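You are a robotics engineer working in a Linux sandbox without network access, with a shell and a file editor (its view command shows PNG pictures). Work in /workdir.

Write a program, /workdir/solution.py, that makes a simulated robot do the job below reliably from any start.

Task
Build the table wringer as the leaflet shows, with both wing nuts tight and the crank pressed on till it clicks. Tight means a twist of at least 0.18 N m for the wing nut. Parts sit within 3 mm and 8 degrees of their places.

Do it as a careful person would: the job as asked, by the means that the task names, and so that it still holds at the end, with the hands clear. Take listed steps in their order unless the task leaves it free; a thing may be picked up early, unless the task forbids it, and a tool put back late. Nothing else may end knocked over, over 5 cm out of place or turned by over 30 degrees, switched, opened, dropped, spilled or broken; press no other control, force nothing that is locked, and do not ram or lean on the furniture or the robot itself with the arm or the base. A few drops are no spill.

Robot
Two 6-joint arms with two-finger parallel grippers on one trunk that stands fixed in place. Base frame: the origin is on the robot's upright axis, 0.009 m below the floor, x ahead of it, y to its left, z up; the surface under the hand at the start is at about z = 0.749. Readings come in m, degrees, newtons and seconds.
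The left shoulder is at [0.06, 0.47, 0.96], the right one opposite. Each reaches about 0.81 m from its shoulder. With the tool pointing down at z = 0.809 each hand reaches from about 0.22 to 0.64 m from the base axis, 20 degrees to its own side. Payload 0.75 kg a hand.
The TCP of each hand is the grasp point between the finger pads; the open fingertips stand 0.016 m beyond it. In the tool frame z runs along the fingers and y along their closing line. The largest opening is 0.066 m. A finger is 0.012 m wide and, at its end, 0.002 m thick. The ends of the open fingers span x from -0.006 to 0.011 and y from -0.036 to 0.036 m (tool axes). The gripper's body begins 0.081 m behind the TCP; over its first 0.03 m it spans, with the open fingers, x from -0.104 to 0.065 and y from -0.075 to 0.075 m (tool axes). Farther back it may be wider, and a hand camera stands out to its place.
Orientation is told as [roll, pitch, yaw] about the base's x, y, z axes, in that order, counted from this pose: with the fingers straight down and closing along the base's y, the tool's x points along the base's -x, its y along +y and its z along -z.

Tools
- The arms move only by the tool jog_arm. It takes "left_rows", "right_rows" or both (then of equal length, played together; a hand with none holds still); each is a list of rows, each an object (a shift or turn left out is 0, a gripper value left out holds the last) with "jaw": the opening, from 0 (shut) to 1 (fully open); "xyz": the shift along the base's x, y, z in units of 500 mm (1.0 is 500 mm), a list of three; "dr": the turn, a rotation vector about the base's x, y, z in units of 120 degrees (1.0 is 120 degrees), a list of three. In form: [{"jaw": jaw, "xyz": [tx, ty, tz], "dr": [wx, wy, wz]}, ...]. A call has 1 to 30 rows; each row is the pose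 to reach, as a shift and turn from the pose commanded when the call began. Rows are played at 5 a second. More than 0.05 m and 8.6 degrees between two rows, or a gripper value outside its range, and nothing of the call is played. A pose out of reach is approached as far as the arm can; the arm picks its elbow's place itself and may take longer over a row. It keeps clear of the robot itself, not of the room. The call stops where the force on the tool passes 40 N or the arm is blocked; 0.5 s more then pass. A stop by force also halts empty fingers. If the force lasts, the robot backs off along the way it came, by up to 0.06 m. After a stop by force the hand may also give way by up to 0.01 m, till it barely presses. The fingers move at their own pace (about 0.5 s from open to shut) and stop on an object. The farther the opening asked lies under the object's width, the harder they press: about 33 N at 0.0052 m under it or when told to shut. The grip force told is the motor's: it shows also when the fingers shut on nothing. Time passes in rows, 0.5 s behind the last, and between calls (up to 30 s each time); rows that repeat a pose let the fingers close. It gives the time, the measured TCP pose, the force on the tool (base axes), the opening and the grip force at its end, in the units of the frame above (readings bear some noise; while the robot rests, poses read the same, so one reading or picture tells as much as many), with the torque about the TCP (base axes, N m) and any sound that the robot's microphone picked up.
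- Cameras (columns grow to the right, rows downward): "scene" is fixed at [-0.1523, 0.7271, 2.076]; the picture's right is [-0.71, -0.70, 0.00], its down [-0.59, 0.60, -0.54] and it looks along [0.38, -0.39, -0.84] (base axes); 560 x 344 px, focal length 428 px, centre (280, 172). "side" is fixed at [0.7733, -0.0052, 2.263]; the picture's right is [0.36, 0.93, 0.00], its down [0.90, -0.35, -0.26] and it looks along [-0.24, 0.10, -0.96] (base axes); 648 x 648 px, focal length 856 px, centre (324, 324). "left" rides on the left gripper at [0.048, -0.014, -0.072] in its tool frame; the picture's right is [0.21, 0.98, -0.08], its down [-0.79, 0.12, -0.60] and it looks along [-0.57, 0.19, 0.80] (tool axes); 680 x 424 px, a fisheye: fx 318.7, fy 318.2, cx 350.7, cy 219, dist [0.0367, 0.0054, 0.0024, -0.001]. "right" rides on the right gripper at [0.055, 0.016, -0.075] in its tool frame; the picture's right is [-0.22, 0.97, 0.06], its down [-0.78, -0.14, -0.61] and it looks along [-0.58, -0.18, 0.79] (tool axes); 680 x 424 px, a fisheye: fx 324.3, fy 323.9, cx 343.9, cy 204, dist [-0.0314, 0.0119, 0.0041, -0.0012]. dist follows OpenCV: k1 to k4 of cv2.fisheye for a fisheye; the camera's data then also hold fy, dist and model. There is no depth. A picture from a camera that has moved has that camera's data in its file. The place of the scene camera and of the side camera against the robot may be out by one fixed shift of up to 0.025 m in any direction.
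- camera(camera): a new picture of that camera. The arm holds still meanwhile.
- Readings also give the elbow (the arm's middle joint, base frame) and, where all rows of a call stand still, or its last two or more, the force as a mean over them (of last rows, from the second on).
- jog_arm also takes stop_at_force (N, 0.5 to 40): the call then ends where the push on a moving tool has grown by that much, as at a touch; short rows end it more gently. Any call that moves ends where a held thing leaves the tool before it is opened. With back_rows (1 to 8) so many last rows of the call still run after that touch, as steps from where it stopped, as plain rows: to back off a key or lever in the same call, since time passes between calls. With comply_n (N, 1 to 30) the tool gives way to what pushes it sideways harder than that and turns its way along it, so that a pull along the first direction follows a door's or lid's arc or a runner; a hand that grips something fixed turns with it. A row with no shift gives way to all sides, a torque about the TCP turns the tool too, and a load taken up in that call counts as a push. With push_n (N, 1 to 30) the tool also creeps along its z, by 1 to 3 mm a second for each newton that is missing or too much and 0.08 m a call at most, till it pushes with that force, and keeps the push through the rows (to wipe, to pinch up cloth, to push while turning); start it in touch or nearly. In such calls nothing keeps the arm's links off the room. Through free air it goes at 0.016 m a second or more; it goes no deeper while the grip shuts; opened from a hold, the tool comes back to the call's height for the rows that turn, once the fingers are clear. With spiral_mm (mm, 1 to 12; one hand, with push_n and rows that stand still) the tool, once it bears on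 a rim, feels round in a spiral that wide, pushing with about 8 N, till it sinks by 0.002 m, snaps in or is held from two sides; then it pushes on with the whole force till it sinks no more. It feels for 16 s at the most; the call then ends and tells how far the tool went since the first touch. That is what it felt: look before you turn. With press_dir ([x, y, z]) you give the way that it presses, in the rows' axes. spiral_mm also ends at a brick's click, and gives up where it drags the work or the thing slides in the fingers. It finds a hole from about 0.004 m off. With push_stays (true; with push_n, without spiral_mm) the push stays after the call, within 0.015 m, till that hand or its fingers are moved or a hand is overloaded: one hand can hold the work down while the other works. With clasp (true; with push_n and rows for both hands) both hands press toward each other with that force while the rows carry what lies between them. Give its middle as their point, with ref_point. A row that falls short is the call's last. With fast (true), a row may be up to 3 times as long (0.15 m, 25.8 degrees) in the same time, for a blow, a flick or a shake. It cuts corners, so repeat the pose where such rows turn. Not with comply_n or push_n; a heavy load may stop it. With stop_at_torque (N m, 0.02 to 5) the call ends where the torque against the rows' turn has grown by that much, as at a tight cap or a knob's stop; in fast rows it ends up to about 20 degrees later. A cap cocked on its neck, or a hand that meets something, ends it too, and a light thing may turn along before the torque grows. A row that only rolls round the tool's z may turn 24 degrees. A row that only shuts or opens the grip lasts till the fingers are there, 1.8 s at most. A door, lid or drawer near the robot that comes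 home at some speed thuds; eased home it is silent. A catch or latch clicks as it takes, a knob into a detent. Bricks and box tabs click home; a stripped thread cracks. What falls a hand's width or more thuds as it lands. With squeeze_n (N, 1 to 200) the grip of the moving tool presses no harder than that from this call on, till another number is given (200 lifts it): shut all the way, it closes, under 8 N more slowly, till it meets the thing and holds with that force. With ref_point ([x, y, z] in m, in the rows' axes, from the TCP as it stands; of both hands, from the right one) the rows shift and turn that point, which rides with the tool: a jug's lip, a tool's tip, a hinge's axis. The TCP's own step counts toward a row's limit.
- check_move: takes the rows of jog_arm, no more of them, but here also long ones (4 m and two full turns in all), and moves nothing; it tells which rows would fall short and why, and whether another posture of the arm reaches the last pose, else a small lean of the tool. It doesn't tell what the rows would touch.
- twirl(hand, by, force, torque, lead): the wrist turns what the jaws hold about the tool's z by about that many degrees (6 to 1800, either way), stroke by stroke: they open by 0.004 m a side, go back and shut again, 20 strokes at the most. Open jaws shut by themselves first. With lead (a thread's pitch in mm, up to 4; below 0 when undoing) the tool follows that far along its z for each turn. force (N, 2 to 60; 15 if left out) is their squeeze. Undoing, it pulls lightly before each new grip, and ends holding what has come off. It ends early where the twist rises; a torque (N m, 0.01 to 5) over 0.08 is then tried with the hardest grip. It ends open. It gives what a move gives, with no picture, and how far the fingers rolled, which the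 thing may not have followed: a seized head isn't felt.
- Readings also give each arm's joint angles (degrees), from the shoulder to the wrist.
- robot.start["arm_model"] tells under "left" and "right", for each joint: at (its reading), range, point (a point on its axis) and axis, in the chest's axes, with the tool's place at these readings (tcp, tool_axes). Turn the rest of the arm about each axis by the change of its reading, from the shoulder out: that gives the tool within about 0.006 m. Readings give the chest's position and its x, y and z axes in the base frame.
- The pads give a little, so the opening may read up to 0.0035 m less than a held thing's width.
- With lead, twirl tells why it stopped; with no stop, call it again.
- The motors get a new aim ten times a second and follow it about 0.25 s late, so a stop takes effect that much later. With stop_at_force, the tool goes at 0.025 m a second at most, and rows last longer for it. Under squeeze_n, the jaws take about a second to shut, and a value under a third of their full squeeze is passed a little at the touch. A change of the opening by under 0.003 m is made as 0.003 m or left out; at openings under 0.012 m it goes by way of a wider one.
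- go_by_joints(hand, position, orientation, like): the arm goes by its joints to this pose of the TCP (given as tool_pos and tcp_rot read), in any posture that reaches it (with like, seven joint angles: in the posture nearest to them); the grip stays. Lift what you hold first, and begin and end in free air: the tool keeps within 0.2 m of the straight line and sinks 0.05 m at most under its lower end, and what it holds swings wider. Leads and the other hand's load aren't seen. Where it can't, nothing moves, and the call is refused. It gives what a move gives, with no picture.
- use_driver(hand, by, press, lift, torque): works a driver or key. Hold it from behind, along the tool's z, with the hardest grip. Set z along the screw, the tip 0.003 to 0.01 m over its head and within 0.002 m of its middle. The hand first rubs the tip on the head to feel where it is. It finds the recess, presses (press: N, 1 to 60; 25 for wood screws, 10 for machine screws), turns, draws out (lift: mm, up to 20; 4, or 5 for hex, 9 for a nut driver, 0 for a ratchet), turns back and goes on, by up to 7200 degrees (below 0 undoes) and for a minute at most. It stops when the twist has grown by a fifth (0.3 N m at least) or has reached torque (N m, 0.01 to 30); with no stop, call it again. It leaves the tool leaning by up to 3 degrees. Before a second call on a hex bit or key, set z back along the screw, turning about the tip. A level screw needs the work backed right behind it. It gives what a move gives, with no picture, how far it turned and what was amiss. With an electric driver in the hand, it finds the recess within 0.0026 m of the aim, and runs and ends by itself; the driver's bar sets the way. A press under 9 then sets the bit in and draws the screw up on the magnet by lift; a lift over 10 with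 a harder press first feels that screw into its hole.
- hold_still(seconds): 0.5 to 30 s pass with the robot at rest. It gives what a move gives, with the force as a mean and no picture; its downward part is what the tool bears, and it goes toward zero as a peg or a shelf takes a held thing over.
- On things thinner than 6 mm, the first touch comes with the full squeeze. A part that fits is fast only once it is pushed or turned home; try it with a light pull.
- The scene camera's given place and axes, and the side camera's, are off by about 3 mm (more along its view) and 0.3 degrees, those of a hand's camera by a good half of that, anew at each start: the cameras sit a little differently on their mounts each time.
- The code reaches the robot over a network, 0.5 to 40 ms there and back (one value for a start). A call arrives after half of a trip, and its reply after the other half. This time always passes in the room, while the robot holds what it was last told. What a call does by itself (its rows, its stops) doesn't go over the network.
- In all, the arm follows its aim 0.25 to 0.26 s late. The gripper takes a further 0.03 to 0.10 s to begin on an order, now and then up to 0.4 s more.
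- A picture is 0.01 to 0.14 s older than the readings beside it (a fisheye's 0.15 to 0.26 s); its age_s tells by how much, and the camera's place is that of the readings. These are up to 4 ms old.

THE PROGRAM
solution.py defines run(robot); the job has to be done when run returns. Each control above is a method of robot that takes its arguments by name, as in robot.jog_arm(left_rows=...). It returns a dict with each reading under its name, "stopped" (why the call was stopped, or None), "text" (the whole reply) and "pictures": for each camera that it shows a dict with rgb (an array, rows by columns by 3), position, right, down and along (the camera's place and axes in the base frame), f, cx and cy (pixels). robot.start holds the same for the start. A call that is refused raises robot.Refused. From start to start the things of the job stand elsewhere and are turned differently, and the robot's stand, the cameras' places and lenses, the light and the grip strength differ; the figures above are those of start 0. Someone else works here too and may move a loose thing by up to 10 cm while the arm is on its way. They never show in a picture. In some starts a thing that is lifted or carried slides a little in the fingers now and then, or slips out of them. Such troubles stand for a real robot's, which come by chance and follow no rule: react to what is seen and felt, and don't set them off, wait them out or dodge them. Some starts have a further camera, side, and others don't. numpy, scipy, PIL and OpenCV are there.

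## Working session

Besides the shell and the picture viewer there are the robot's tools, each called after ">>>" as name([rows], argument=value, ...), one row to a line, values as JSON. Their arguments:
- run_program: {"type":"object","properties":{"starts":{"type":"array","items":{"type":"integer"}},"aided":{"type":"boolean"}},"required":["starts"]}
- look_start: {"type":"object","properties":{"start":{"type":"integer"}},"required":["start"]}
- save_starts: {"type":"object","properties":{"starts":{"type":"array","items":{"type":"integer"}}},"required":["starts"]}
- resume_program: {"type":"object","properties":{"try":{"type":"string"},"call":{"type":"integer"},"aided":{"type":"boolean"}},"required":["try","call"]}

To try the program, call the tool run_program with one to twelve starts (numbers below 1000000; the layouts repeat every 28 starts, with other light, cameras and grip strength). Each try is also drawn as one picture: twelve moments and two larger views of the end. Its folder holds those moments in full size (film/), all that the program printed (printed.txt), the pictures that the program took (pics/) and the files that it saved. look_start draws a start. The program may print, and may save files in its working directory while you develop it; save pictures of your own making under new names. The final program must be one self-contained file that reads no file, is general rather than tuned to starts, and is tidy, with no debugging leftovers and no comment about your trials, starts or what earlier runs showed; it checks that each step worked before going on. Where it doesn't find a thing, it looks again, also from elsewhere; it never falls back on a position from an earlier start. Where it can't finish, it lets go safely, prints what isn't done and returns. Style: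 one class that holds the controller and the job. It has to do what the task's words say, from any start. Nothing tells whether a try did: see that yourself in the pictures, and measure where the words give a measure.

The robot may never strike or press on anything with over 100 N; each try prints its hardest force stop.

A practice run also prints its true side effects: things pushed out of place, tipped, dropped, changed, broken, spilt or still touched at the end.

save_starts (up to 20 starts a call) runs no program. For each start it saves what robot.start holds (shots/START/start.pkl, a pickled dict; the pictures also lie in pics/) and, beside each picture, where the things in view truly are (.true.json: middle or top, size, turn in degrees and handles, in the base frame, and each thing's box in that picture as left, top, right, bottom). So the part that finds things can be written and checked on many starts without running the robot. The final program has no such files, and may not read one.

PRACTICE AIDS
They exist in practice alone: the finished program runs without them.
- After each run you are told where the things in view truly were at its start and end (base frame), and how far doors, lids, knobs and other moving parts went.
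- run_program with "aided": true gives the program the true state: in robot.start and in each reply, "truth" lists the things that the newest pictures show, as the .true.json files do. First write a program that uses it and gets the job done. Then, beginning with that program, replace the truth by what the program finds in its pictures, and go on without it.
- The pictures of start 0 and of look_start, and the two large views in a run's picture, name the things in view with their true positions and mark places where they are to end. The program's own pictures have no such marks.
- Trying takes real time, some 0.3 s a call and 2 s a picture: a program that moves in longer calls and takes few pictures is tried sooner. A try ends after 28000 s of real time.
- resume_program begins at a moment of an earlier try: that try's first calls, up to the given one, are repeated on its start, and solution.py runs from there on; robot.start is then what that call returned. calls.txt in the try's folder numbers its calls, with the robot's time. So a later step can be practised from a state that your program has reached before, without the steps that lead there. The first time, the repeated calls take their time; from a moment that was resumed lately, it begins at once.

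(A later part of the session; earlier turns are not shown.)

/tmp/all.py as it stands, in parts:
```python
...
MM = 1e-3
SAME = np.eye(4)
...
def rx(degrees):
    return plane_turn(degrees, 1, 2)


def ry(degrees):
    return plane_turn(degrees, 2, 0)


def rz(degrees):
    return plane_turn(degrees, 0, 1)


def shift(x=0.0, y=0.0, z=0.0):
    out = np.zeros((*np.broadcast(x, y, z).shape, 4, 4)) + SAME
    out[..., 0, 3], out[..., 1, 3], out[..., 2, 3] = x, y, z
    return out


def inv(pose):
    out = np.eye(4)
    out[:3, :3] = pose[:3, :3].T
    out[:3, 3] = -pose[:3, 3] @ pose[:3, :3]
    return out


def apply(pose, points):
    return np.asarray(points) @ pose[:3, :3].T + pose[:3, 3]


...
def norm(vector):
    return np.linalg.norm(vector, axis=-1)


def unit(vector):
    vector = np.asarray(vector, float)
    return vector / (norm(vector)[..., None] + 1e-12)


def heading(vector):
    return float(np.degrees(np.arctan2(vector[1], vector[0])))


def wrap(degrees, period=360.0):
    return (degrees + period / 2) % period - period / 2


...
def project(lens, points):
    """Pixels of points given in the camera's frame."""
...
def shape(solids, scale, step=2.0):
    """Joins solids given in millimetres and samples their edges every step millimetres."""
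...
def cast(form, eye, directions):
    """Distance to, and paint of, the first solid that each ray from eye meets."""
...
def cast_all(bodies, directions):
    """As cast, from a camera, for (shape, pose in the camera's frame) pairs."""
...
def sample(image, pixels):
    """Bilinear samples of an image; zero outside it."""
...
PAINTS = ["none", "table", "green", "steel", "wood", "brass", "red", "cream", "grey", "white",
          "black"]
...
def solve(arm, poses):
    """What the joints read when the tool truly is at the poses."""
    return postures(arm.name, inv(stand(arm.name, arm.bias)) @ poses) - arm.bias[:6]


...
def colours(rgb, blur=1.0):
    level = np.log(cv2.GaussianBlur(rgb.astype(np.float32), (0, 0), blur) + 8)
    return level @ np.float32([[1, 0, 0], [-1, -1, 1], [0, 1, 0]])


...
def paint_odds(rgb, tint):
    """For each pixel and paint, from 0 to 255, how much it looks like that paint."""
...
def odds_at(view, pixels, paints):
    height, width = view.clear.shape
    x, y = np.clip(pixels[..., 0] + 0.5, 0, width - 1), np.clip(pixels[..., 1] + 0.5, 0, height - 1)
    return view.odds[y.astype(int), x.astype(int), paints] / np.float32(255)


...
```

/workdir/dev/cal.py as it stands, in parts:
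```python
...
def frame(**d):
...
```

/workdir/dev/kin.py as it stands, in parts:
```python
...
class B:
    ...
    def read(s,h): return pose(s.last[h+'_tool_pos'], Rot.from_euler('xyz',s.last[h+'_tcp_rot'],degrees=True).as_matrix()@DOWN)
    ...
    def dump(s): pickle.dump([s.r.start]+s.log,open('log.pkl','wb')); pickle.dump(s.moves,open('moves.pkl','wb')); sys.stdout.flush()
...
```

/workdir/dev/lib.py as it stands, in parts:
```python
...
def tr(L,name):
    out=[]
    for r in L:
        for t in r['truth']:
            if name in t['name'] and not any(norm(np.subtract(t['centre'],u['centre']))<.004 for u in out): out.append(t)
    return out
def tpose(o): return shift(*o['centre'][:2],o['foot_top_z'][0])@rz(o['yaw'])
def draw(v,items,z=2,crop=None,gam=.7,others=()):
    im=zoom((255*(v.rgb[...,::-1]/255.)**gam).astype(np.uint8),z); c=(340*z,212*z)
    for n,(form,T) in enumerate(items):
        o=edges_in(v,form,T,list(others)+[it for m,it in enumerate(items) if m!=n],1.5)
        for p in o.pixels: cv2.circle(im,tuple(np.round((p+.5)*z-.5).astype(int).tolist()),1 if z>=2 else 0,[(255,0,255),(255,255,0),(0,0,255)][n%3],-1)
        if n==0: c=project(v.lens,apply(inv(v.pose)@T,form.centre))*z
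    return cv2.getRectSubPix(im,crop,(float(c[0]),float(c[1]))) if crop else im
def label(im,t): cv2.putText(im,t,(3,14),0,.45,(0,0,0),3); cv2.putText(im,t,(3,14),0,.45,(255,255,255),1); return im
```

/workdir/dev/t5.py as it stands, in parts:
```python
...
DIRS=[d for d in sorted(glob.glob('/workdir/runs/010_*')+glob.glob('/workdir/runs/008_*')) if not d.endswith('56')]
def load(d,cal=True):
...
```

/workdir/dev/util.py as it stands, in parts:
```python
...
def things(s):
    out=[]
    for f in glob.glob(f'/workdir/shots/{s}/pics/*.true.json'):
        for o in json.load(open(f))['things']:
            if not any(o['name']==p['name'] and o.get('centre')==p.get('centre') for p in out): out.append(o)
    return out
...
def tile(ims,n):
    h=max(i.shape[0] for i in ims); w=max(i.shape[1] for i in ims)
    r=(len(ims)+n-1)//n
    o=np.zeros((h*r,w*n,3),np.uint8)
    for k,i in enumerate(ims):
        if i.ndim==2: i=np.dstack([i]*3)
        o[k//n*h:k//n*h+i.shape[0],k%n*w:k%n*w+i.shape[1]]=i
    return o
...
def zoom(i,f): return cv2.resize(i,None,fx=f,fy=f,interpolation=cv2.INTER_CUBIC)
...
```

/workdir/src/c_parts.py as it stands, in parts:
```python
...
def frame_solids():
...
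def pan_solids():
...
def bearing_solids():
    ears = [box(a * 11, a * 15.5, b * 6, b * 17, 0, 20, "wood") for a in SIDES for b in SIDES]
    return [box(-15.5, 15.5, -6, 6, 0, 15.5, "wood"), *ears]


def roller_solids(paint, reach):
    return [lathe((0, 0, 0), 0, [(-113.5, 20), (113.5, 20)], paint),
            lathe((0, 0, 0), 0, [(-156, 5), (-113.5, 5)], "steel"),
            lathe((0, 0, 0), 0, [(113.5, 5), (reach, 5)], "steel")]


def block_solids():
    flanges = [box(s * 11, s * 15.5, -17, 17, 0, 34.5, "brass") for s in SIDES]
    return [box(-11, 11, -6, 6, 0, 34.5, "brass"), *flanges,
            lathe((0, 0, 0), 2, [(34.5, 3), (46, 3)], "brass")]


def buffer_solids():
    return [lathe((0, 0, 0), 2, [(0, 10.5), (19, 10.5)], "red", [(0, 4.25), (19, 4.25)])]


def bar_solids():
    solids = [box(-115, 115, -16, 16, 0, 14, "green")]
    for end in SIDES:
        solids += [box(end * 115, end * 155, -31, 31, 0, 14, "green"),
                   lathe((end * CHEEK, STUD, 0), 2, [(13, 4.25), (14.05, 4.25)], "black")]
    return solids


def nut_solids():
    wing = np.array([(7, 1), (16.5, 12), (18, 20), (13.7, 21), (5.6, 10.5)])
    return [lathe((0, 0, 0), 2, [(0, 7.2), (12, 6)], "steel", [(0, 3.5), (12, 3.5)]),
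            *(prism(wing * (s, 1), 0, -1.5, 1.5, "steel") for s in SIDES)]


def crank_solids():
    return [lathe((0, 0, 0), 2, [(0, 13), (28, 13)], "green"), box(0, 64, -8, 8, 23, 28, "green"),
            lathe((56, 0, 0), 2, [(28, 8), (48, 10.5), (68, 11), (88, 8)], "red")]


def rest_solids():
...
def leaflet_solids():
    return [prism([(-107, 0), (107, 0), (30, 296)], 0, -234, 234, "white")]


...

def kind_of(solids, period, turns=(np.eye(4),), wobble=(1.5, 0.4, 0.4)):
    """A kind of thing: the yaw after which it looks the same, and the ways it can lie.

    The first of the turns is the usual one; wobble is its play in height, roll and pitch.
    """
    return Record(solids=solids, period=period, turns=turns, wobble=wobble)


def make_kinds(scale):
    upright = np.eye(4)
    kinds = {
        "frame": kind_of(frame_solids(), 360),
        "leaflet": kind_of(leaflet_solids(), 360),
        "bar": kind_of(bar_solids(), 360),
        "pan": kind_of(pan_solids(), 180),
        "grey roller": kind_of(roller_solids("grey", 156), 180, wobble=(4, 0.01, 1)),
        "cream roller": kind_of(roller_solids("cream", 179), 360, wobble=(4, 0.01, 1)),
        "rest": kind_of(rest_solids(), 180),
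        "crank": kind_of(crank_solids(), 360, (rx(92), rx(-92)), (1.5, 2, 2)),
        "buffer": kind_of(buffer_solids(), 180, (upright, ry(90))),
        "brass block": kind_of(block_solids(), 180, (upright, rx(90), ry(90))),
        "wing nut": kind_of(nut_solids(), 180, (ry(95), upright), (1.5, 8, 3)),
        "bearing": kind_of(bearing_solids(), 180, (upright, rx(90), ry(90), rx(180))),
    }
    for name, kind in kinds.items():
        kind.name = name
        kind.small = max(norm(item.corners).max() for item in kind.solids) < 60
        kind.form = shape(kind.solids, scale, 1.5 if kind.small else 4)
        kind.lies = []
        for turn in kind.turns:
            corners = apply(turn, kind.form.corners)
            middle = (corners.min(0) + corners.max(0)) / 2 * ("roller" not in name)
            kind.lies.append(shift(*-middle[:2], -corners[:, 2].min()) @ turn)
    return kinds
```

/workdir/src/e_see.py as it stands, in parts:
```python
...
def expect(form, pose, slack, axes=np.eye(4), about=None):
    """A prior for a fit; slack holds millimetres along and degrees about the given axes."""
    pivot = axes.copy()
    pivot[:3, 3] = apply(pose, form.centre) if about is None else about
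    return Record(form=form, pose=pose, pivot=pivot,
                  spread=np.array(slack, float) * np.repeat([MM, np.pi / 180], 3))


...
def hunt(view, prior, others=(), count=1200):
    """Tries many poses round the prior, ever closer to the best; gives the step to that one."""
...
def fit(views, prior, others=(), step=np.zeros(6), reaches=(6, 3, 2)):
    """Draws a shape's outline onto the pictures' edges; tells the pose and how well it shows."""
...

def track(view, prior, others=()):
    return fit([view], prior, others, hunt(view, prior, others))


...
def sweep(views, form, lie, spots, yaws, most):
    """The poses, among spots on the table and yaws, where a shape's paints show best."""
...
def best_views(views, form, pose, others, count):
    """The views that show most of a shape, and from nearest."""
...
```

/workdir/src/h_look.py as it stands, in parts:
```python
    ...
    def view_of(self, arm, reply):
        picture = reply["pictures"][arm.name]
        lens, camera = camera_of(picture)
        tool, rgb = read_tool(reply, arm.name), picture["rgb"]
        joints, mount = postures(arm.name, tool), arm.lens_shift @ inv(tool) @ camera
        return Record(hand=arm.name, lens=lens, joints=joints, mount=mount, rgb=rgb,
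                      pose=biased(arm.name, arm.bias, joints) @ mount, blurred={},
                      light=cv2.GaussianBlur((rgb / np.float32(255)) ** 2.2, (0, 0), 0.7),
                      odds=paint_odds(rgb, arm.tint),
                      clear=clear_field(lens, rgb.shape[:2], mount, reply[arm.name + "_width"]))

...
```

View /workdir/dev/a.png

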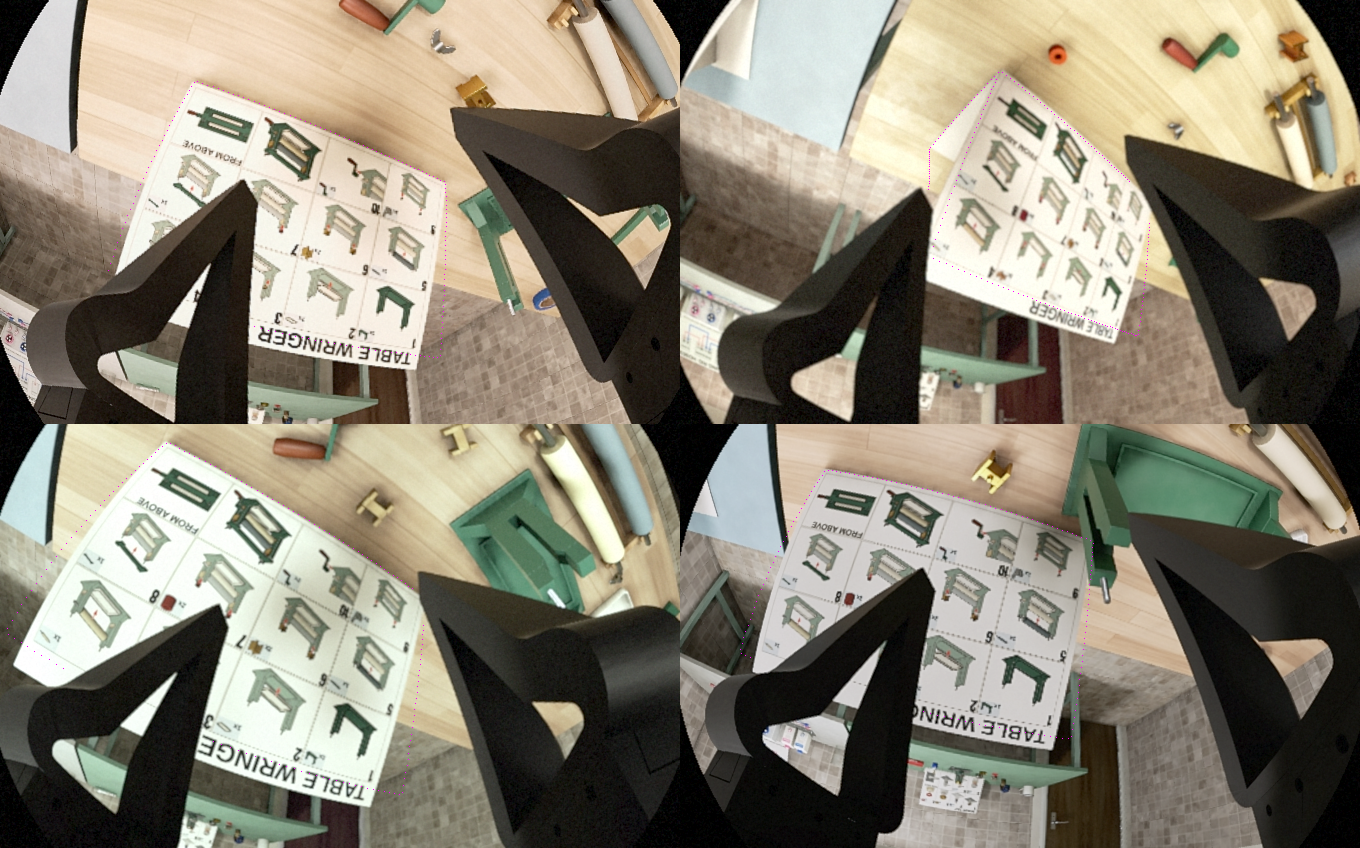

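```bash
cd /workdir && python - <<'E'
p='src/c_parts.py'; s=open(p).read()
s=s.replace('[(-107, 0), (107, 0), (30, 296)], 0, -234, 234','[(-98, 0), (98, 0), (59, 272)], 0, -215, 215')
a=s.index('def kind_of')
s=s[:a]+'''def make_kinds(scale):
    """The kinds of things at the kit's scale.

    A kind looks the same after a turn by its period about its z; it lies on the table in one of
    its lies, usually the first, with some wobble in height, roll and pitch.
    """
    def kind(name, solids, count, period, turns=(SAME,), wobble=(1.5, 0.4, 0.4), raised=0):
        small = max(norm(item.corners).max() for item in solids) < 60
        form, lies = shape(solids, scale, 1.5 if small else 4), []
        for turn in turns:
            corners = apply(turn, form.corners)
            middle = (corners.min(0) + corners.max(0)) / 2 * (not raised)
            lies.append(shift(*-middle[:2], raised * scale * MM - corners[:, 2].min()) @ turn)
        return name, Record(name=name, form=form, count=count, period=period, lies=lies,
                            wobble=wobble, small=small)

    return dict([
        kind("frame", frame_solids(), 1, 360),
        kind("leaflet", leaflet_solids(), 1, 360, wobble=(2, 2, 0.5)),
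        kind("bar", bar_solids(), 1, 360),
        kind("grey roller", roller_solids("grey", 156), 1, 180, wobble=(3, 0.01, 1), raised=5),
        kind("pan", pan_solids(), 1, 180),
        kind("cream roller", roller_solids("cream", 179), 1, 360, wobble=(3, 0.01, 1), raised=5),
        kind("rest", rest_solids(), 1, 180),
        kind("crank", crank_solids(), 1, 360, (rx(92), rx(-92)), (1.5, 2, 2)),
        kind("buffer", buffer_solids(), 2, 30, (SAME, ry(90))),
        kind("brass block", block_solids(), 2, 180, (SAME, rx(90), ry(90))),
        kind("bearing", bearing_solids(), 2, 180, (SAME, rx(90), ry(90), rx(180))),
        kind("wing nut", nut_solids(), 2, 180, (ry(95), SAME), (1.5, 8, 3)),
    ])
'''
open(p,'w').write(s)
E
cat > src/f_plan.py <<'E'


def recognise(views, kind, lie, spots, others, most):
    """Poses among the spots in which a kind of thing shows by both paint and edges, best first."""
    period = kind.period if lie[2, 2] > 0.99 else 360
    yaws = (0, 60, 120) if kind.small else np.arange(0, period, 5)
    finds = []
    for guess in sweep(views, kind.form, lie, spots, yaws, most):
        near, tries = best_views(views, kind.form, guess.pose, others, 3), []
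        for yaw in range(0, period, 45 if kind.small else 180) if near else ():
            pose = guess.pose @ inv(lie) @ rz(yaw) @ lie
            tries.append(track(near[0], lying(kind, pose, *((4, 14) if kind.small else (10, 2.5))),
                               others, 400 if kind.small else 1200))
        for found in sorted(tries, key=lambda item: -item.score)[:2]:
            prior = lying(kind, found.pose, 2.5, 3 if kind.small else 0.5)
            scores = [found.score] + [track(view, prior, others, 200).score for view in near[1:]]
            finds.append(Record(pose=found.pose, paint=guess.score, edges=np.mean(scores),
                                score=np.sum(scores) / (len(scores) + 0.3) + 0.15 * guess.score))
    return sorted(finds, key=lambda item: -item.score)


def lying(kind, pose, millimetres, degrees):
    """A prior for a thing that lies about at a pose."""
    along = pose[:3, 0] if abs(pose[2, 0]) < 0.7 else pose[:3, 2]
    return expect(kind.form, pose, (millimetres, millimetres, *kind.wobble, degrees),
                  rz(heading(along)))


# ---------------------------------------------------------------- room on the table

def level(pose, height):
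    """The pose with the same place and heading that stands upright at a height."""
    return shift(*pose[:2, 3], height) @ rz(heading(pose[:3, 0]))


def grid(step, height):
    x, y = np.mgrid[0.19:0.9:step, -0.85:1.1:step].reshape(2, -1)
    return np.column_stack([x, y, np.full_like(x, height)])


def middle(thing):
    return apply(thing.pose, thing.kind.form.centre)


def berth(points, corners):
    """How far, seen from above, points lie outside the hull of some corners."""
    sides = ConvexHull(corners[:, :2]).equations
    return (points[..., :2] @ sides[:, :2].T + sides[:, 2]).max(-1)


def corners_of(thing):
    return apply(thing.pose, thing.kind.form.corners)
E
python - <<'E'
p='/workdir/src/e_see.py'; s=open(p).read()
s=s.replace('''def track(view, prior, others=()):
    return fit([view], prior, others, hunt(view, prior, others))''','''def track(view, prior, others=(), count=1200):
    return fit([view], prior, others, hunt(view, prior, others, count))''')
open(p,'w').write(s)
E
cat >> src/h_look.py <<'E'

    def bodies(self, *without):
        return [(thing.kind.form, thing.pose) for thing in self.things
                if thing.pose is not None and not any(thing is other for other in without)]

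    def open_spots(self, kind, *without):
        """The spots on the table where a thing of a kind may lie."""
        spots = grid(np.clip(kind.form.radius / 12, 0.005, 0.02), self.table)
        for thing in self.things:
            if thing.pose is None or any(thing is other for other in without):
                continue
            if thing.kind.name == "grey roller" and kind.name == "rest":
                spots = spots[norm(spots - middle(thing)) < 0.17]
            elif thing.kind.name == "rest":
                x, y, _ = (spots - middle(thing)).T
                spots = spots[(x > -0.16) & (x < 0.52) & (np.abs(y) < 0.72)]
            if "roller" not in {kind.name: thing.kind.name, thing.kind.name: kind.name}.get("rest", ""):
                spots = spots[berth(spots, corners_of(thing)) > KEEP_OFF.get(thing.kind.name, 0)]
        return spots

    def map_table(self, views):
        for kind in list(self.kinds.values())[1:]:
            sizes = [make_kinds(s)["leaflet"] for s in (0.92, 0.98, 1.04)] if kind.name == "leaflet" else [kind]
            finds = []
            for size in sizes:
                for found in recognise(views, size, size.lies[0], self.open_spots(kind), self.bodies(), 8 if kind.small else 2):
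                    found.kind = size
                    finds.append(found)
            finds.sort(key=lambda item: -item.score)
            kept = []
            for found in finds:
                if not kind.small or all(norm(middle(found) - middle(other)) > 0.025 for other in kept):
                    kept.append(found)
            self.things += kept[:kind.count]
            yield kind, kept
E
echo '

KEEP_OFF = {"leaflet": 0.012, "rest": -0.03, "frame": 0.004, "brass block": 0.008, "crank": -0.005}' >> src/f_plan.py
cat > dev/t12.py <<'E'
from t5 import *
NAMES={'leaflet':'leaflet','bar':'top bar','pan':'drip','grey roller':'grey top','cream roller':'cream','rest':'rest','crank':'crank','buffer':'buffer','brass block':'brass','wing nut':'nut','bearing':'bearing'}
if __name__=='__main__':
  for d in [d for d in DIRS if '010' in d][int(sys.argv[1])::2]:
    L,J,V=load(d); V=[v for v in V if v.tag=='survey']; J.kinds=make_kinds(J.scale); G=J.frame.pose@inv(tpose(tr(L,'frame')[0])); J.things=[Record(kind=J.kinds['frame'],pose=J.frame.pose)]
    s=d[-2:]; t0=time.time()
    for k,C in J.map_table(V):
        TT=[o for o in tr(L,NAMES[k.name]) if 'caddy' not in o['name']]
        s+=('\n   ' if k.name=='buffer' else '|')+k.name[:4]
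        for c in C[:3 if k.small else 2 if k.name in('bar','cream roller') else 1]:
            e,o=min([(norm((middle(c)-apply(G,o['centre']))[:2]),o) for o in TT],key=lambda a:a[0]); s+=' %.0f/%.0f:%s'%(c.edges*100,c.paint*100,'%.0f'%(e*1e3) if e<.1 else 'X')
            if k.name in('bar','brass block','bearing') and e<.02 and abs(wrap(heading(c.pose[:3,0])-o['yaw'],k.period))>10: s+='Y'
        
    print(s,'%.0fs'%(time.time()-t0),flush=True)
E
dev/par t12.py
```

```text
57|leaf 20/53:X|bar 62/85:1 62/73:1|grey 42/79:4|pan 25/48:X|crea 35/62:1 33/62:23|rest 27/47:9|cran 49/48:1
   buff 59/92:4 59/93:1 27/53:77|bras 41/76:1 39/84:3 10/48:X|bear 18/55:7 13/61:13 13/57:X|wing 24/43:4 20/46:3 11/44:X 40s
62|leaf 51/50:2|bar 62/97:3 61/77:3|grey 38/67:5|pan 38/72:3|crea 46/58:4 46/53:28|rest 19/39:19|cran 44/43:2
   buff 54/98:2 52/96:2 28/75:X|bras 30/59:2 29/72:2 6/31:28|bear 17/56:X 13/51:13 11/45:X|wing 19/49:2 16/60:X 14/55:X 40s
70|leaf 45/50:4|bar 59/94:4 59/76:4|grey 37/72:6|pan 42/81:3|crea 41/76:2 41/68:2|rest 31/71:2|cran 45/49:2
   buff 58/96:3 56/93:4 17/53:X|bras 42/82:2 35/71:2 11/42:31|bear 30/64:2 19/67:X 17/58:X|wing 34/64:3 26/76:2 10/49:X 31s
74|leaf 37/52:23|bar 60/94:5 57/94:5Y|grey 48/94:3|pan 20/47:X|crea 42/56:2 39/47:7|rest 30/43:3|cran 48/47:5
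   buff 57/95:3 53/81:2 39/84:87|bras 40/80:3 41/71:5 10/27:31|bear 26/60:3 16/47:X 14/55:X|wing 25/65:1 13/66:X 13/65:X 30s
78|leaf 40/45:5|bar 65/89:1 65/75:1|grey 38/84:4|pan 37/74:2|crea 43/49:4 40/49:27|rest 37/64:2|cran 46/41:3
   buff 62/96:1 54/95:5 20/73:X|bras 37/77:3 37/76:1 14/50:X|bear 37/60:3 24/67:6 13/63:X|wing 27/69:3 20/70:3 11/49:X 35s
83|leaf 46/52:3|bar 55/89:1 55/75:1|grey 48/76:1|pan 39/77:4|crea 37/55:3 38/51:4|rest 23/54:8|cran 48/44:3
   buff 59/95:1 57/96:1 35/85:X|bras 34/85:2 36/65:7 12/24:X|bear 21/51:3Y 15/49:X 14/55:8Y|wing 15/59:1 15/53:X 11/63:X 29s
60|leaf 46/52:5|bar 63/96:3 61/96:3Y|grey 48/89:1|pan 47/90:4|crea 32/43:5 31/37:5|rest 21/63:13|cran 45/51:2
   buff 61/94:1 55/96:3 17/80:X|bras 42/82:3 37/77:3 5/61:X|bear 28/54:4 19/66:11 17/64:X|wing 25/78:2 26/64:5 11/56:X 44s
65|leaf 38/49:11|bar 60/94:2 60/73:2|grey 49/80:2|pan 32/66:5|crea 39/55:4 37/55:28|rest 20/51:9|cran 49/45:6
   buff 55/94:3 52/96:3 17/83:X|bras 40/85:5 39/39:1 21/70:X|bear 13/63:X 14/63:X 13/52:X|wing 25/69:4 11/59:9 10/55:X 38s
71|leaf 18/48:X|bar 60/91:1 60/68:1|grey 42/84:5|pan 27/42:X|crea 30/54:2 28/54:21|rest 29/51:1|cran 42/48:3
   buff 59/95:1 58/95:2 21/67:X|bras 36/62:1 28/60:4 16/35:X|bear 27/57:3 25/68:1 16/58:X|wing 26/69:1 13/66:X 12/60:X 26s
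75|leaf 29/50:X|bar 58/96:2 52/96:1Y|grey 33/90:3|pan 41/83:3|crea 36/65:1 34/58:2|rest 21/48:21|cran 43/48:6
   buff 56/95:1 56/89:5 26/81:X|bras 36/65:3 32/69:2 8/45:X|bear 26/55:1 16/61:X 15/55:X|wing 23/59:3 12/66:X 10/67:X 30s
80|leaf 44/54:3|bar 60/90:4 60/81:4|grey 48/93:5|pan 46/84:2|crea 53/74:3 52/74:26|rest 20/39:18|cran 50/40:2
   buff 56/94:3 49/97:3 14/71:X|bras 41/78:1 42/66:2 9/22:X|bear 13/55:X 13/50:X 12/53:X|wing 28/70:1 27/75:1 13/68:X 35s
```

```bash
cd /workdir/dev && python - <<'E'
from t5 import *
ims=[]
for d in [d for d in DIRS if '010' in d]:
    L,J,V=load(d); G=J.frame.pose@inv(tpose(tr(L,'frame')[0])); K=make_kinds(J.scale); V=[v for v in V if v.tag=='survey']
    for n in ('bearing','nut'):
      for o in (tr(L,n)*2)[:2]:
        T=G@tpose(o); B=best_views(V,K['bearing'].form,T,[(J.frame.form,J.frame.pose)],3)
        for i in range(3):
            if i<len(B): v=B[i]; c=apply(inv(v.pose)@T,[0,0,.01]); im=label(zoom(cv2.getRectSubPix(np.ascontiguousarray(v.rgb[...,::-1]),(52,44),tuple(project(v.lens,c).tolist())),2.2),d[-2:]+v.hand[0]+'%.0f'%(norm(c)*100))
            else: im=np.zeros((9,9,3),np.uint8)
            ims.append(im)
cv2.imwrite('a.png',tile(ims,12))
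E
```

```text
(no output)
```

View /workdir/dev/a.png

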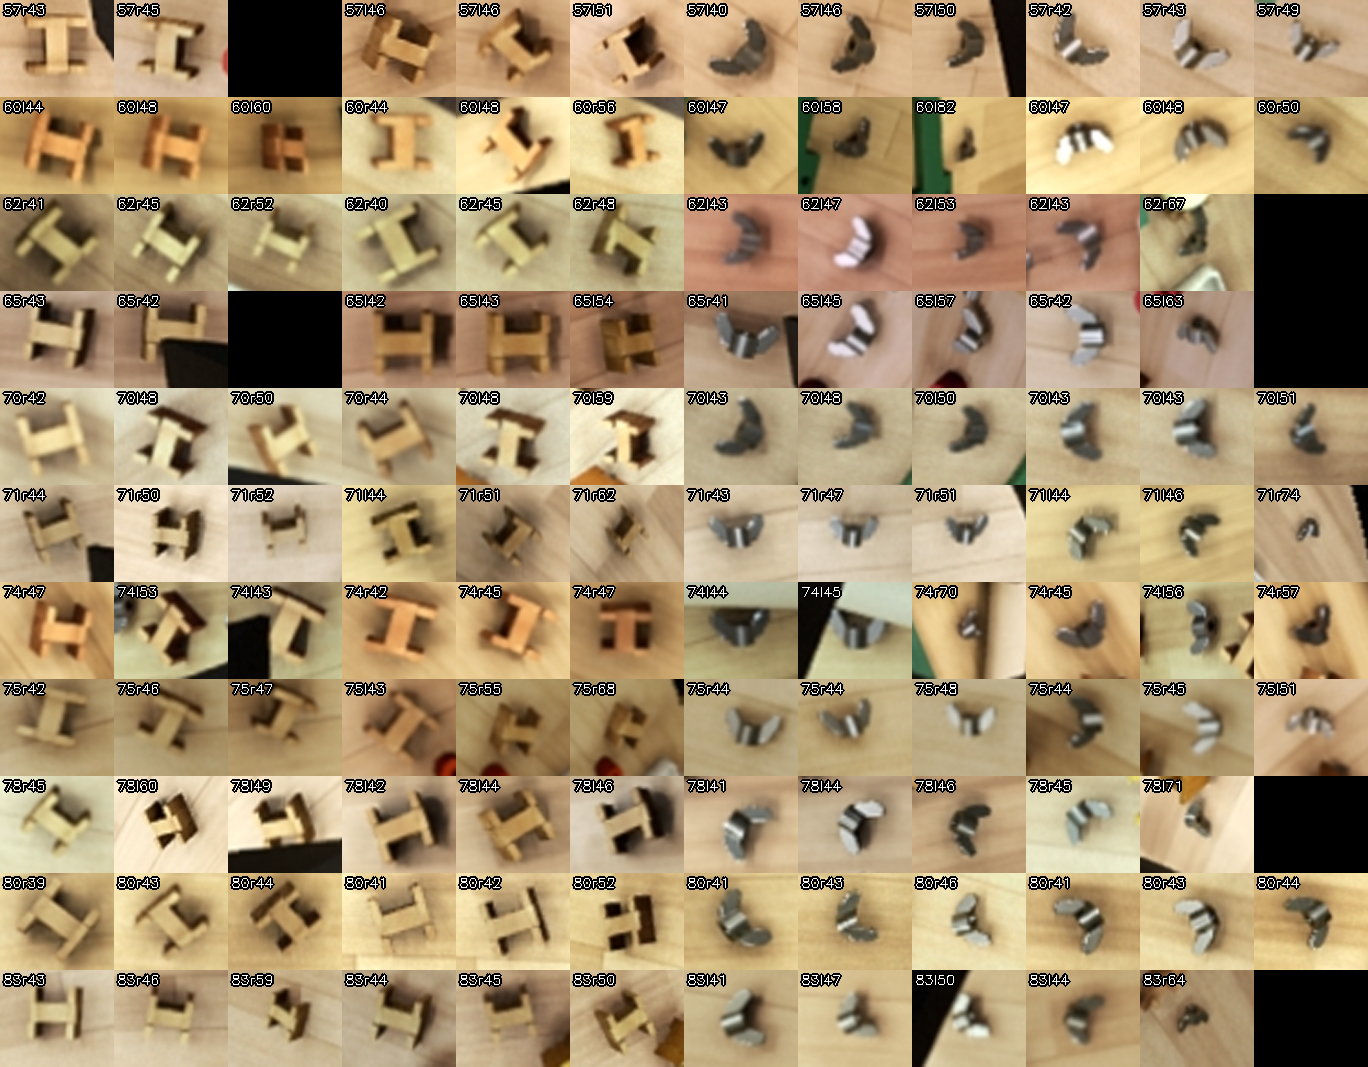

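```bash
cd /workdir && cat > src/f_find.py <<'E'


def lying(kind, pose, millimetres, degrees):
    """A prior for a thing that lies about at a pose."""
    along = pose[:3, 0] if abs(pose[2, 0]) < 0.7 else pose[:3, 2]
    return expect(kind.form, pose, (millimetres, millimetres, *kind.wobble, degrees),
                  rz(heading(along)))


def find_large(views, kind, lie, spots, yaws, others):
    """Poses among the spots in which a large thing shows by both its paints and its edges."""
    finds = []
    for guess in sweep(views, kind.form, lie, spots, yaws, 2):
        near = best_views(views, kind.form, guess.pose, others, 3)
        if near:
            pose = track(near[0], lying(kind, guess.pose, 10, 2.5), others).pose
            found = fit(near, lying(kind, pose, 10, 2.5), others, reaches=(10, 6, 4))
            finds.append(Record(kind=kind, pose=found.pose, score=guess.score + found.score))
    return finds


def unhidden(view, points, others):
    """Pixels of points, and one for each that the view shows, else zero."""
    back = inv(view.pose)
    seen = apply(back, points)
    pixels = project(view.lens, seen)
    shown = sample(view.clear, pixels) > 0.9
    bodies = [(form, back @ pose) for form, pose in others]
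    shown[shown] = cast_all(bodies, unit(seen[shown]))[0] > norm(seen[shown])
    return pixels, shown.astype(np.float32)


def blobs(views, spots, others):
    """The spots of a grid at which something small stands out from the table, plainest first."""
    total = weights = bare = 0.0
    for view in views:
        pixels, shown = unhidden(view, spots + [0, 0, 0.004], others)
        weight = cv2.erode(shown, np.ones((3, 3))) * np.minimum(0.4 / norm(spots - view.pose[:3, 3]), 1.3) ** 4
        plan = sample(view.rgb, pixels)
        contrast = norm(np.log((plan + 8.0) / (cv2.medianBlur(plan, 17) + 8.0)))
        total, weights = total + weight * np.minimum(contrast, 0.7), weights + weight
        bare = bare + weight * odds_at(view, pixels, PAINTS.index("table"))

    def mean(values, width):
        return cv2.GaussianBlur(values, (0, 0), width) / (cv2.GaussianBlur(weights, (0, 0), width) + 0.03)

    score = (mean(total, 1.8) - mean(total, 7)) * (0.15 + mean(bare, 6))
    peaks = (score == cv2.dilate(score, np.ones((9, 9)))) & (score > 0.03)
    return spots[peaks][np.argsort(-score[peaks])]


def resemblance(view, kinds, lies, spot, others):
    """How much of what a view shows round a spot each small kind explains, in each lie and yaw."""
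    size, slide, step = 40, 4, 1.6 * MM
    eye, centre = view.pose[:3, 3], spot + [0, 0, 0.012]
    across = unit(np.cross(centre - eye, [1, 0, 0]))
    axes = np.array([across, np.cross(unit(centre - eye), across)]) * step
    wide = size + 2 * slide
    beams = unit(centre + (np.dstack(np.mgrid[:wide, :wide]) - (wide - 1) / 2) @ axes - eye)
    inner = beams[slide:-slide, slide:-slide]
    pixels, weight = unhidden(view, eye + inner * (spot[2] - eye[2]) / inner[..., 2:], others)
    weight = cv2.erode(weight, np.ones((5, 5))).ravel()
    grain = step * view.lens.fx / norm(centre - eye)
    patch = sample(view.colour, pixels).reshape(-1, 3) * np.float32([3, 3, 1])
    patch -= weight @ patch / (weight.sum() + 1e-6)
    variance = weight @ np.square(patch).sum(1) + 0.002 * size ** 2
    finds = []
    for kind in kinds:
        odds = odds_at(view, pixels, kind.form.paints[0]).ravel()
        for lie in kind.lies[:lies]:
            for yaw in range(0, kind.period if abs(lie[2, 2]) > 0.99 else 360, 15):
                pose = shift(*spot) @ rz(yaw) @ lie
                far = cast(kind.form, apply(inv(pose), eye), beams.reshape(-1, 3) @ pose[:3, :3])[0]
                lower = cast(kind.form, apply(inv(pose), eye + [0, 0, 1e-4]), beams.reshape(-1, 3) @ pose[:3, :3])[0]
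                hit = np.isfinite(far)
                top = hit & (lower > far + 0.9e-4)
                masks = np.float32([top, hit]).T.reshape(wide, wide, 2)
                masks = np.dstack([cv2.GaussianBlur(masks, (0, 0), np.hypot(0.6, 0.8 / grain)),
                                   cv2.GaussianBlur(masks[..., 1], (0, 0), 3.5), np.ones((wide, wide), np.float32)])
                masks[..., 2] *= 1 - masks[..., 1]
                windows = np.lib.stride_tricks.sliding_window_view(masks, (size, size), (0, 1)).reshape(-1, 4, size * size)
                seen = windows * weight
                moments = seen @ patch
                factors = np.linalg.solve(seen @ windows.transpose(0, 2, 1) + np.eye(4), moments)
                explained = (factors * moments).sum((1, 2)) / variance
                best = explained.argmax()
                beam = centre + (slide - np.array(divmod(best, 2 * slide + 1))) @ axes - eye
                place = eye + beam * (centre[2] - eye[2]) / beam[2]
                finds.append(Record(kind=kind, pose=shift(*(place - centre)) @ pose, score=explained[best],
                                    paint=seen[best, 1] @ odds / (seen[best, 1].sum() + 1), f=factors[best]))
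    return finds
E
python - <<'E'
p='/workdir/src/f_plan.py'; s=open(p).read()
s='\n\n'+s[s.index('# ------'):]
s=s.replace('''    x, y = np.mgrid[0.19:0.9:step, -0.85:1.1:step].reshape(2, -1)
    return np.column_stack([x, y, np.full_like(x, height)])''','''    x, y = np.mgrid[0.17:0.9:step, -0.85:1.1:step]
    return np.dstack([x, y, np.full_like(x, height)])''')
open(p,'w').write(s)
p='/workdir/src/h_look.py'; s=open(p).read()
s=s.replace("odds=paint_odds(rgb, arm.tint),","colour=colours(rgb, 0.7), odds=paint_odds(rgb, arm.tint),")
a=s.index('    def open_spots')
s=s[:a]+'''    def named(self, name):
        return [thing for thing in self.things if thing.kind.name == name]

    def near_kit(self, spots):
        """Tells which spots are close enough to the frame's first place for a part to lie there."""
        x, y, _ = np.moveaxis(spots - self.site, -1, 0)
        return (np.abs(x) < 0.45) & (np.abs(y) < 0.72)

    def search_large(self, views, kind, lies=1):
        """The likeliest find of a large thing in the views."""
        spots = grid(np.clip(kind.form.radius / 12, 0.005, 0.015), self.table)
        spots, yaws, sizes = spots[self.near_kit(spots)], np.arange(0, kind.period, 5), [kind]
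        for thing in self.things:
            shared = {thing.kind.name, kind.name} <= {"rest", "grey roller", "cream roller"}
            if thing.pose is not None and not shared:
                spots = spots[berth(spots, corners_of(thing)) > 0]
        if kind.name == "rest":
            rollers = [middle(thing) for thing in self.things if "roller" in thing.kind.name]
            spots = spots[norm(spots - np.mean(rollers, 0)) < 0.07]
        if kind.name == "leaflet":
            spots, yaws = spots[spots[:, 0] > 0.6], np.arange(-110, -69, 5)
            sizes = [make_kinds(scale)["leaflet"] for scale in (0.92, 0.98, 1.04)]
        finds = [found for size in sizes for lie in size.lies[:lies]
                 for found in find_large(views, size, lie, spots, yaws, self.bodies())]
        return max(finds, key=lambda found: found.score, default=None)

    def search_small(self, views, kinds, lies=1, most=14):
        """Finds of small things in the views, the likeliest first."""
        others, finds = self.bodies(), []
        spots = blobs(views, grid(0.005, self.table), others)
        for spot in spots[self.near_kit(spots)][:most]:
            near = best_views(views, kinds[0].form, shift(*spot), others, 2)
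            tries = list(zip(*(resemblance(view, kinds, lies, spot, others) for view in near)))
            for same in tries:
                same[0].score, same[0].paint = np.mean([(item.score, item.paint) for item in same], 0)
            finds.append([max((same[0] for same in tries if same[0].kind is kind), key=lambda item: item.score) for kind in kinds if tries])
        return finds
'''
open(p,'w').write(s)
E
cat > dev/t12.py <<'E'
from t5 import *
NAMES={'leaflet':'leaflet','bar':'top bar','pan':'drip','grey roller':'grey top','cream roller':'cream','rest':'rest','crank':'crank','buffer':'buffer','brass block':'brass','wing nut':'nut','bearing':'bearing'}
if __name__=='__main__':
  for d in [d for d in DIRS if '010' in d][int(sys.argv[1])::2]:
    L,J,V=load(d); V=[v for v in V if v.tag=='survey']; J.kinds=make_kinds(J.scale); G=J.frame.pose@inv(tpose(tr(L,'frame')[0])); J.things=[Record(kind=J.kinds['frame'],pose=J.frame.pose)]; J.site=J.frame.pose[:3,3]
    s=d[-2:]; t0=time.time()
    def err(c): return min([(norm((middle(c)-apply(G,o['centre']))[:2]),o) for o in tr(L,NAMES[c.kind.name]) if 'caddy' not in o['name']],key=lambda a:a[0])
    for n in ('bar','grey roller','leaflet','pan','cream roller','rest','crank'):
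        c=J.search_large(V,J.kinds[n]); J.things.append(c); e,o=err(c); s+='|%s %.0f:%s'%(n[:4],c.score*100,'%.0f'%(e*1e3) if e<.1 else middle(c)[:2])
    s+=' %.0fs\n  '%(time.time()-t0); K=[k for k in J.kinds.values() if k.small]; R=[]
    for C in J.search_small(V,K):
        if not C: continue
        t=[i for i,c in enumerate(C) if err(c)[0]<.012]; R.append((t,[(c.score,c.paint,c.f) for c in C]))
        s+=' | '+' '.join('%s%.0f/%.0f'%(('RBWN' if i in t else 'rbwn')[i],c.score*100,c.paint*100) for i,c in enumerate(C) if i in t or c.score*(.3+c.paint)==max(c.score*(.3+c.paint) for c in C))
    print(s,'%.0fs'%(time.time()-t0),flush=True)
E
dev/par t12.py
```

```text
57|bar 141:2|grey 126:1|leaf 87:7|pan 73:4|crea 86:22|rest 67:31|cran 82:3 13s
   | N78/47 | w53/86 | R89/91 | B77/89 | B87/95 | R79/91 | w60/63 | w44/90 | w42/74 | w62/95 | N50/47 | w62/74 | W21/62 | w58/94 15s
62|bar 150:1|grey 100:3|leaf 95:5|pan 102:3|crea 101:27|rest 57:14|cran 89:2 13s
   | N62/41 | B75/85 | R93/94 | R92/97 | w44/81 | W39/72 | B63/71 w57/92 | w36/51 | w65/79 | N65/59 | w54/92 | w62/92 | w56/68 | w39/79 15s
70|bar 144:3|grey 101:3|leaf 87:4|pan 118:3|crea 108:26|rest 91:0|cran 90:2 14s
   | R89/89 | B86/84 w83/97 | w55/48 | N59/74 | B81/74 | N78/74 | R93/92 | w49/66 | w52/46 | w86/87 | n31/14 | W72/68 | n42/42 | w39/45 16s
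74|bar 149:5|grey 142:2|leaf 87:26|pan 116:3|crea 90:3|rest 58:17|cran 92:3 15s
   | w49/87 | R92/96 | W51/80 | B83/83 | w65/64 | N50/80 | R89/95 | B81/71 | w51/78 | w37/45 | w34/58 | N60/87 | n61/20 | w32/8 17s
78|bar 150:2|grey 118:2|leaf 85:7|pan 108:3|crea 87:3|rest 90:1|cran 87:2 19s
   | w47/80 | R91/90 | w69/45 | B74/85 | W79/56 | B79/81 w75/94 | w35/51 | R84/86 | w41/61 | w38/43 | w29/5 | N52/69 | w69/86 | w44/76 21s
83|bar 142:1|grey 122:2|leaf 84:3|pan 112:2|crea 92:2|rest 66:2|cran 85:3 11s
   | B77/86 w74/98 | N53/30 | W61/73 | w37/65 | N72/39 | w48/86 | w49/58 | w46/67 | w52/64 | B72/68 | w50/83 | W50/51 | R88/87 | R89/86 13s
60|bar 144:2|grey 132:1|leaf 88:4|pan 132:4|crea 62:2|rest 78:12|cran 97:2 18s
   | R90/90 | R89/91 | B81/85 w77/92 | N78/79 | N64/87 | w60/87 | b33/1 | B79/82 | w67/90 | w56/82 | w58/81 | w57/46 | w55/90 | w26/22 20s
65|bar 148:2|grey 135:2|leaf 79:8|pan 95:6|crea 64:[ 0.21 -0.56]|rest 31:[ 0.21 -0.26]|cran 94:5 16s
   | w47/58 | w44/92 | R93/98 | R90/94 | B71/64 | W44/65 | w34/38 | B64/81 | w60/65 | W53/97 | w64/92 | w56/94 | w50/27 | w63/91 17s
71|bar 141:0|grey 124:3|leaf 77:5|pan 60:3|crea 81:2|rest 83:0|cran 88:2 12s
   | W74/69 | R91/88 | B78/64 | w50/86 | W69/92 | N62/79 | B67/43 w54/62 | N70/39 | w73/90 | w62/62 | w51/41 | w57/38 | w66/83 | R93/90 14s
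75|bar 151:1|grey 119:2|leaf 80:5|pan 114:3|crea 96:21|rest 61:20|cran 81:4 14s
   | R91/87 | B73/67 w65/93 | N61/67 | R87/89 | w49/90 | w36/82 | B75/79 w73/95 | w35/59 | w44/69 | w43/52 | W48/66 | W55/81 | w53/94 | N36/65 15s
80|bar 151:5|grey 130:3|leaf 90:2|pan 125:1|crea 128:26|rest 67:10|cran 88:2 18s
   | R94/96 | R93/96 | w58/66 | w44/67 | N55/81 | w60/79 | N69/80 | w29/57 | B80/83 w74/97 | w47/83 | W38/55 | w46/84 | B69/82 w70/96 | w65/72 20s
```

```bash
cd /workdir && cat > dev/t13.py <<'E'
from t12 import *
import os
def mapped(d):
    L,J,V=load(d); J.kinds=make_kinds(J.scale); J.things=[Record(kind=J.kinds['frame'],pose=J.frame.pose)]; J.site=J.frame.pose[:3,3]; S=[v for v in V if v.tag=='survey']
    if os.path.exists(d+'/big.pkl'): J.things=pickle.load(open(d+'/big.pkl','rb'))
    else:
        for n in ('bar','grey roller','leaflet','pan','cream roller','rest','crank'): J.things.append(J.search_large(S,J.kinds[n]))
        pickle.dump(J.things,open(d+'/big.pkl','wb'))
    return L,J,V,S
if __name__=='__main__':
  ims=[]
  for d in [d for d in DIRS if d[-2:] in('57','60','65')]:
    L,J,_,V=mapped(d); B=blobs(V,grid(.005,J.table),J.bodies()); B=B[J.near_kit(B)]; k=J.kinds['bearing']
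    for b in B[:14]:
        v=best_views(V,k.form,shift(*b),J.bodies(),1)[0]; c=max(resemblance(v,[k],1,b,J.bodies()),key=lambda c:c.score)
        ims.append(label(draw(v,[(k.form,c.pose)],1.9,(110,110)),'%.2f,%.2f'%(b[0],b[1])))
  cv2.imwrite('a.png',tile(ims,14))
E
cd dev; python t13.py
```

```text
(no output)
```

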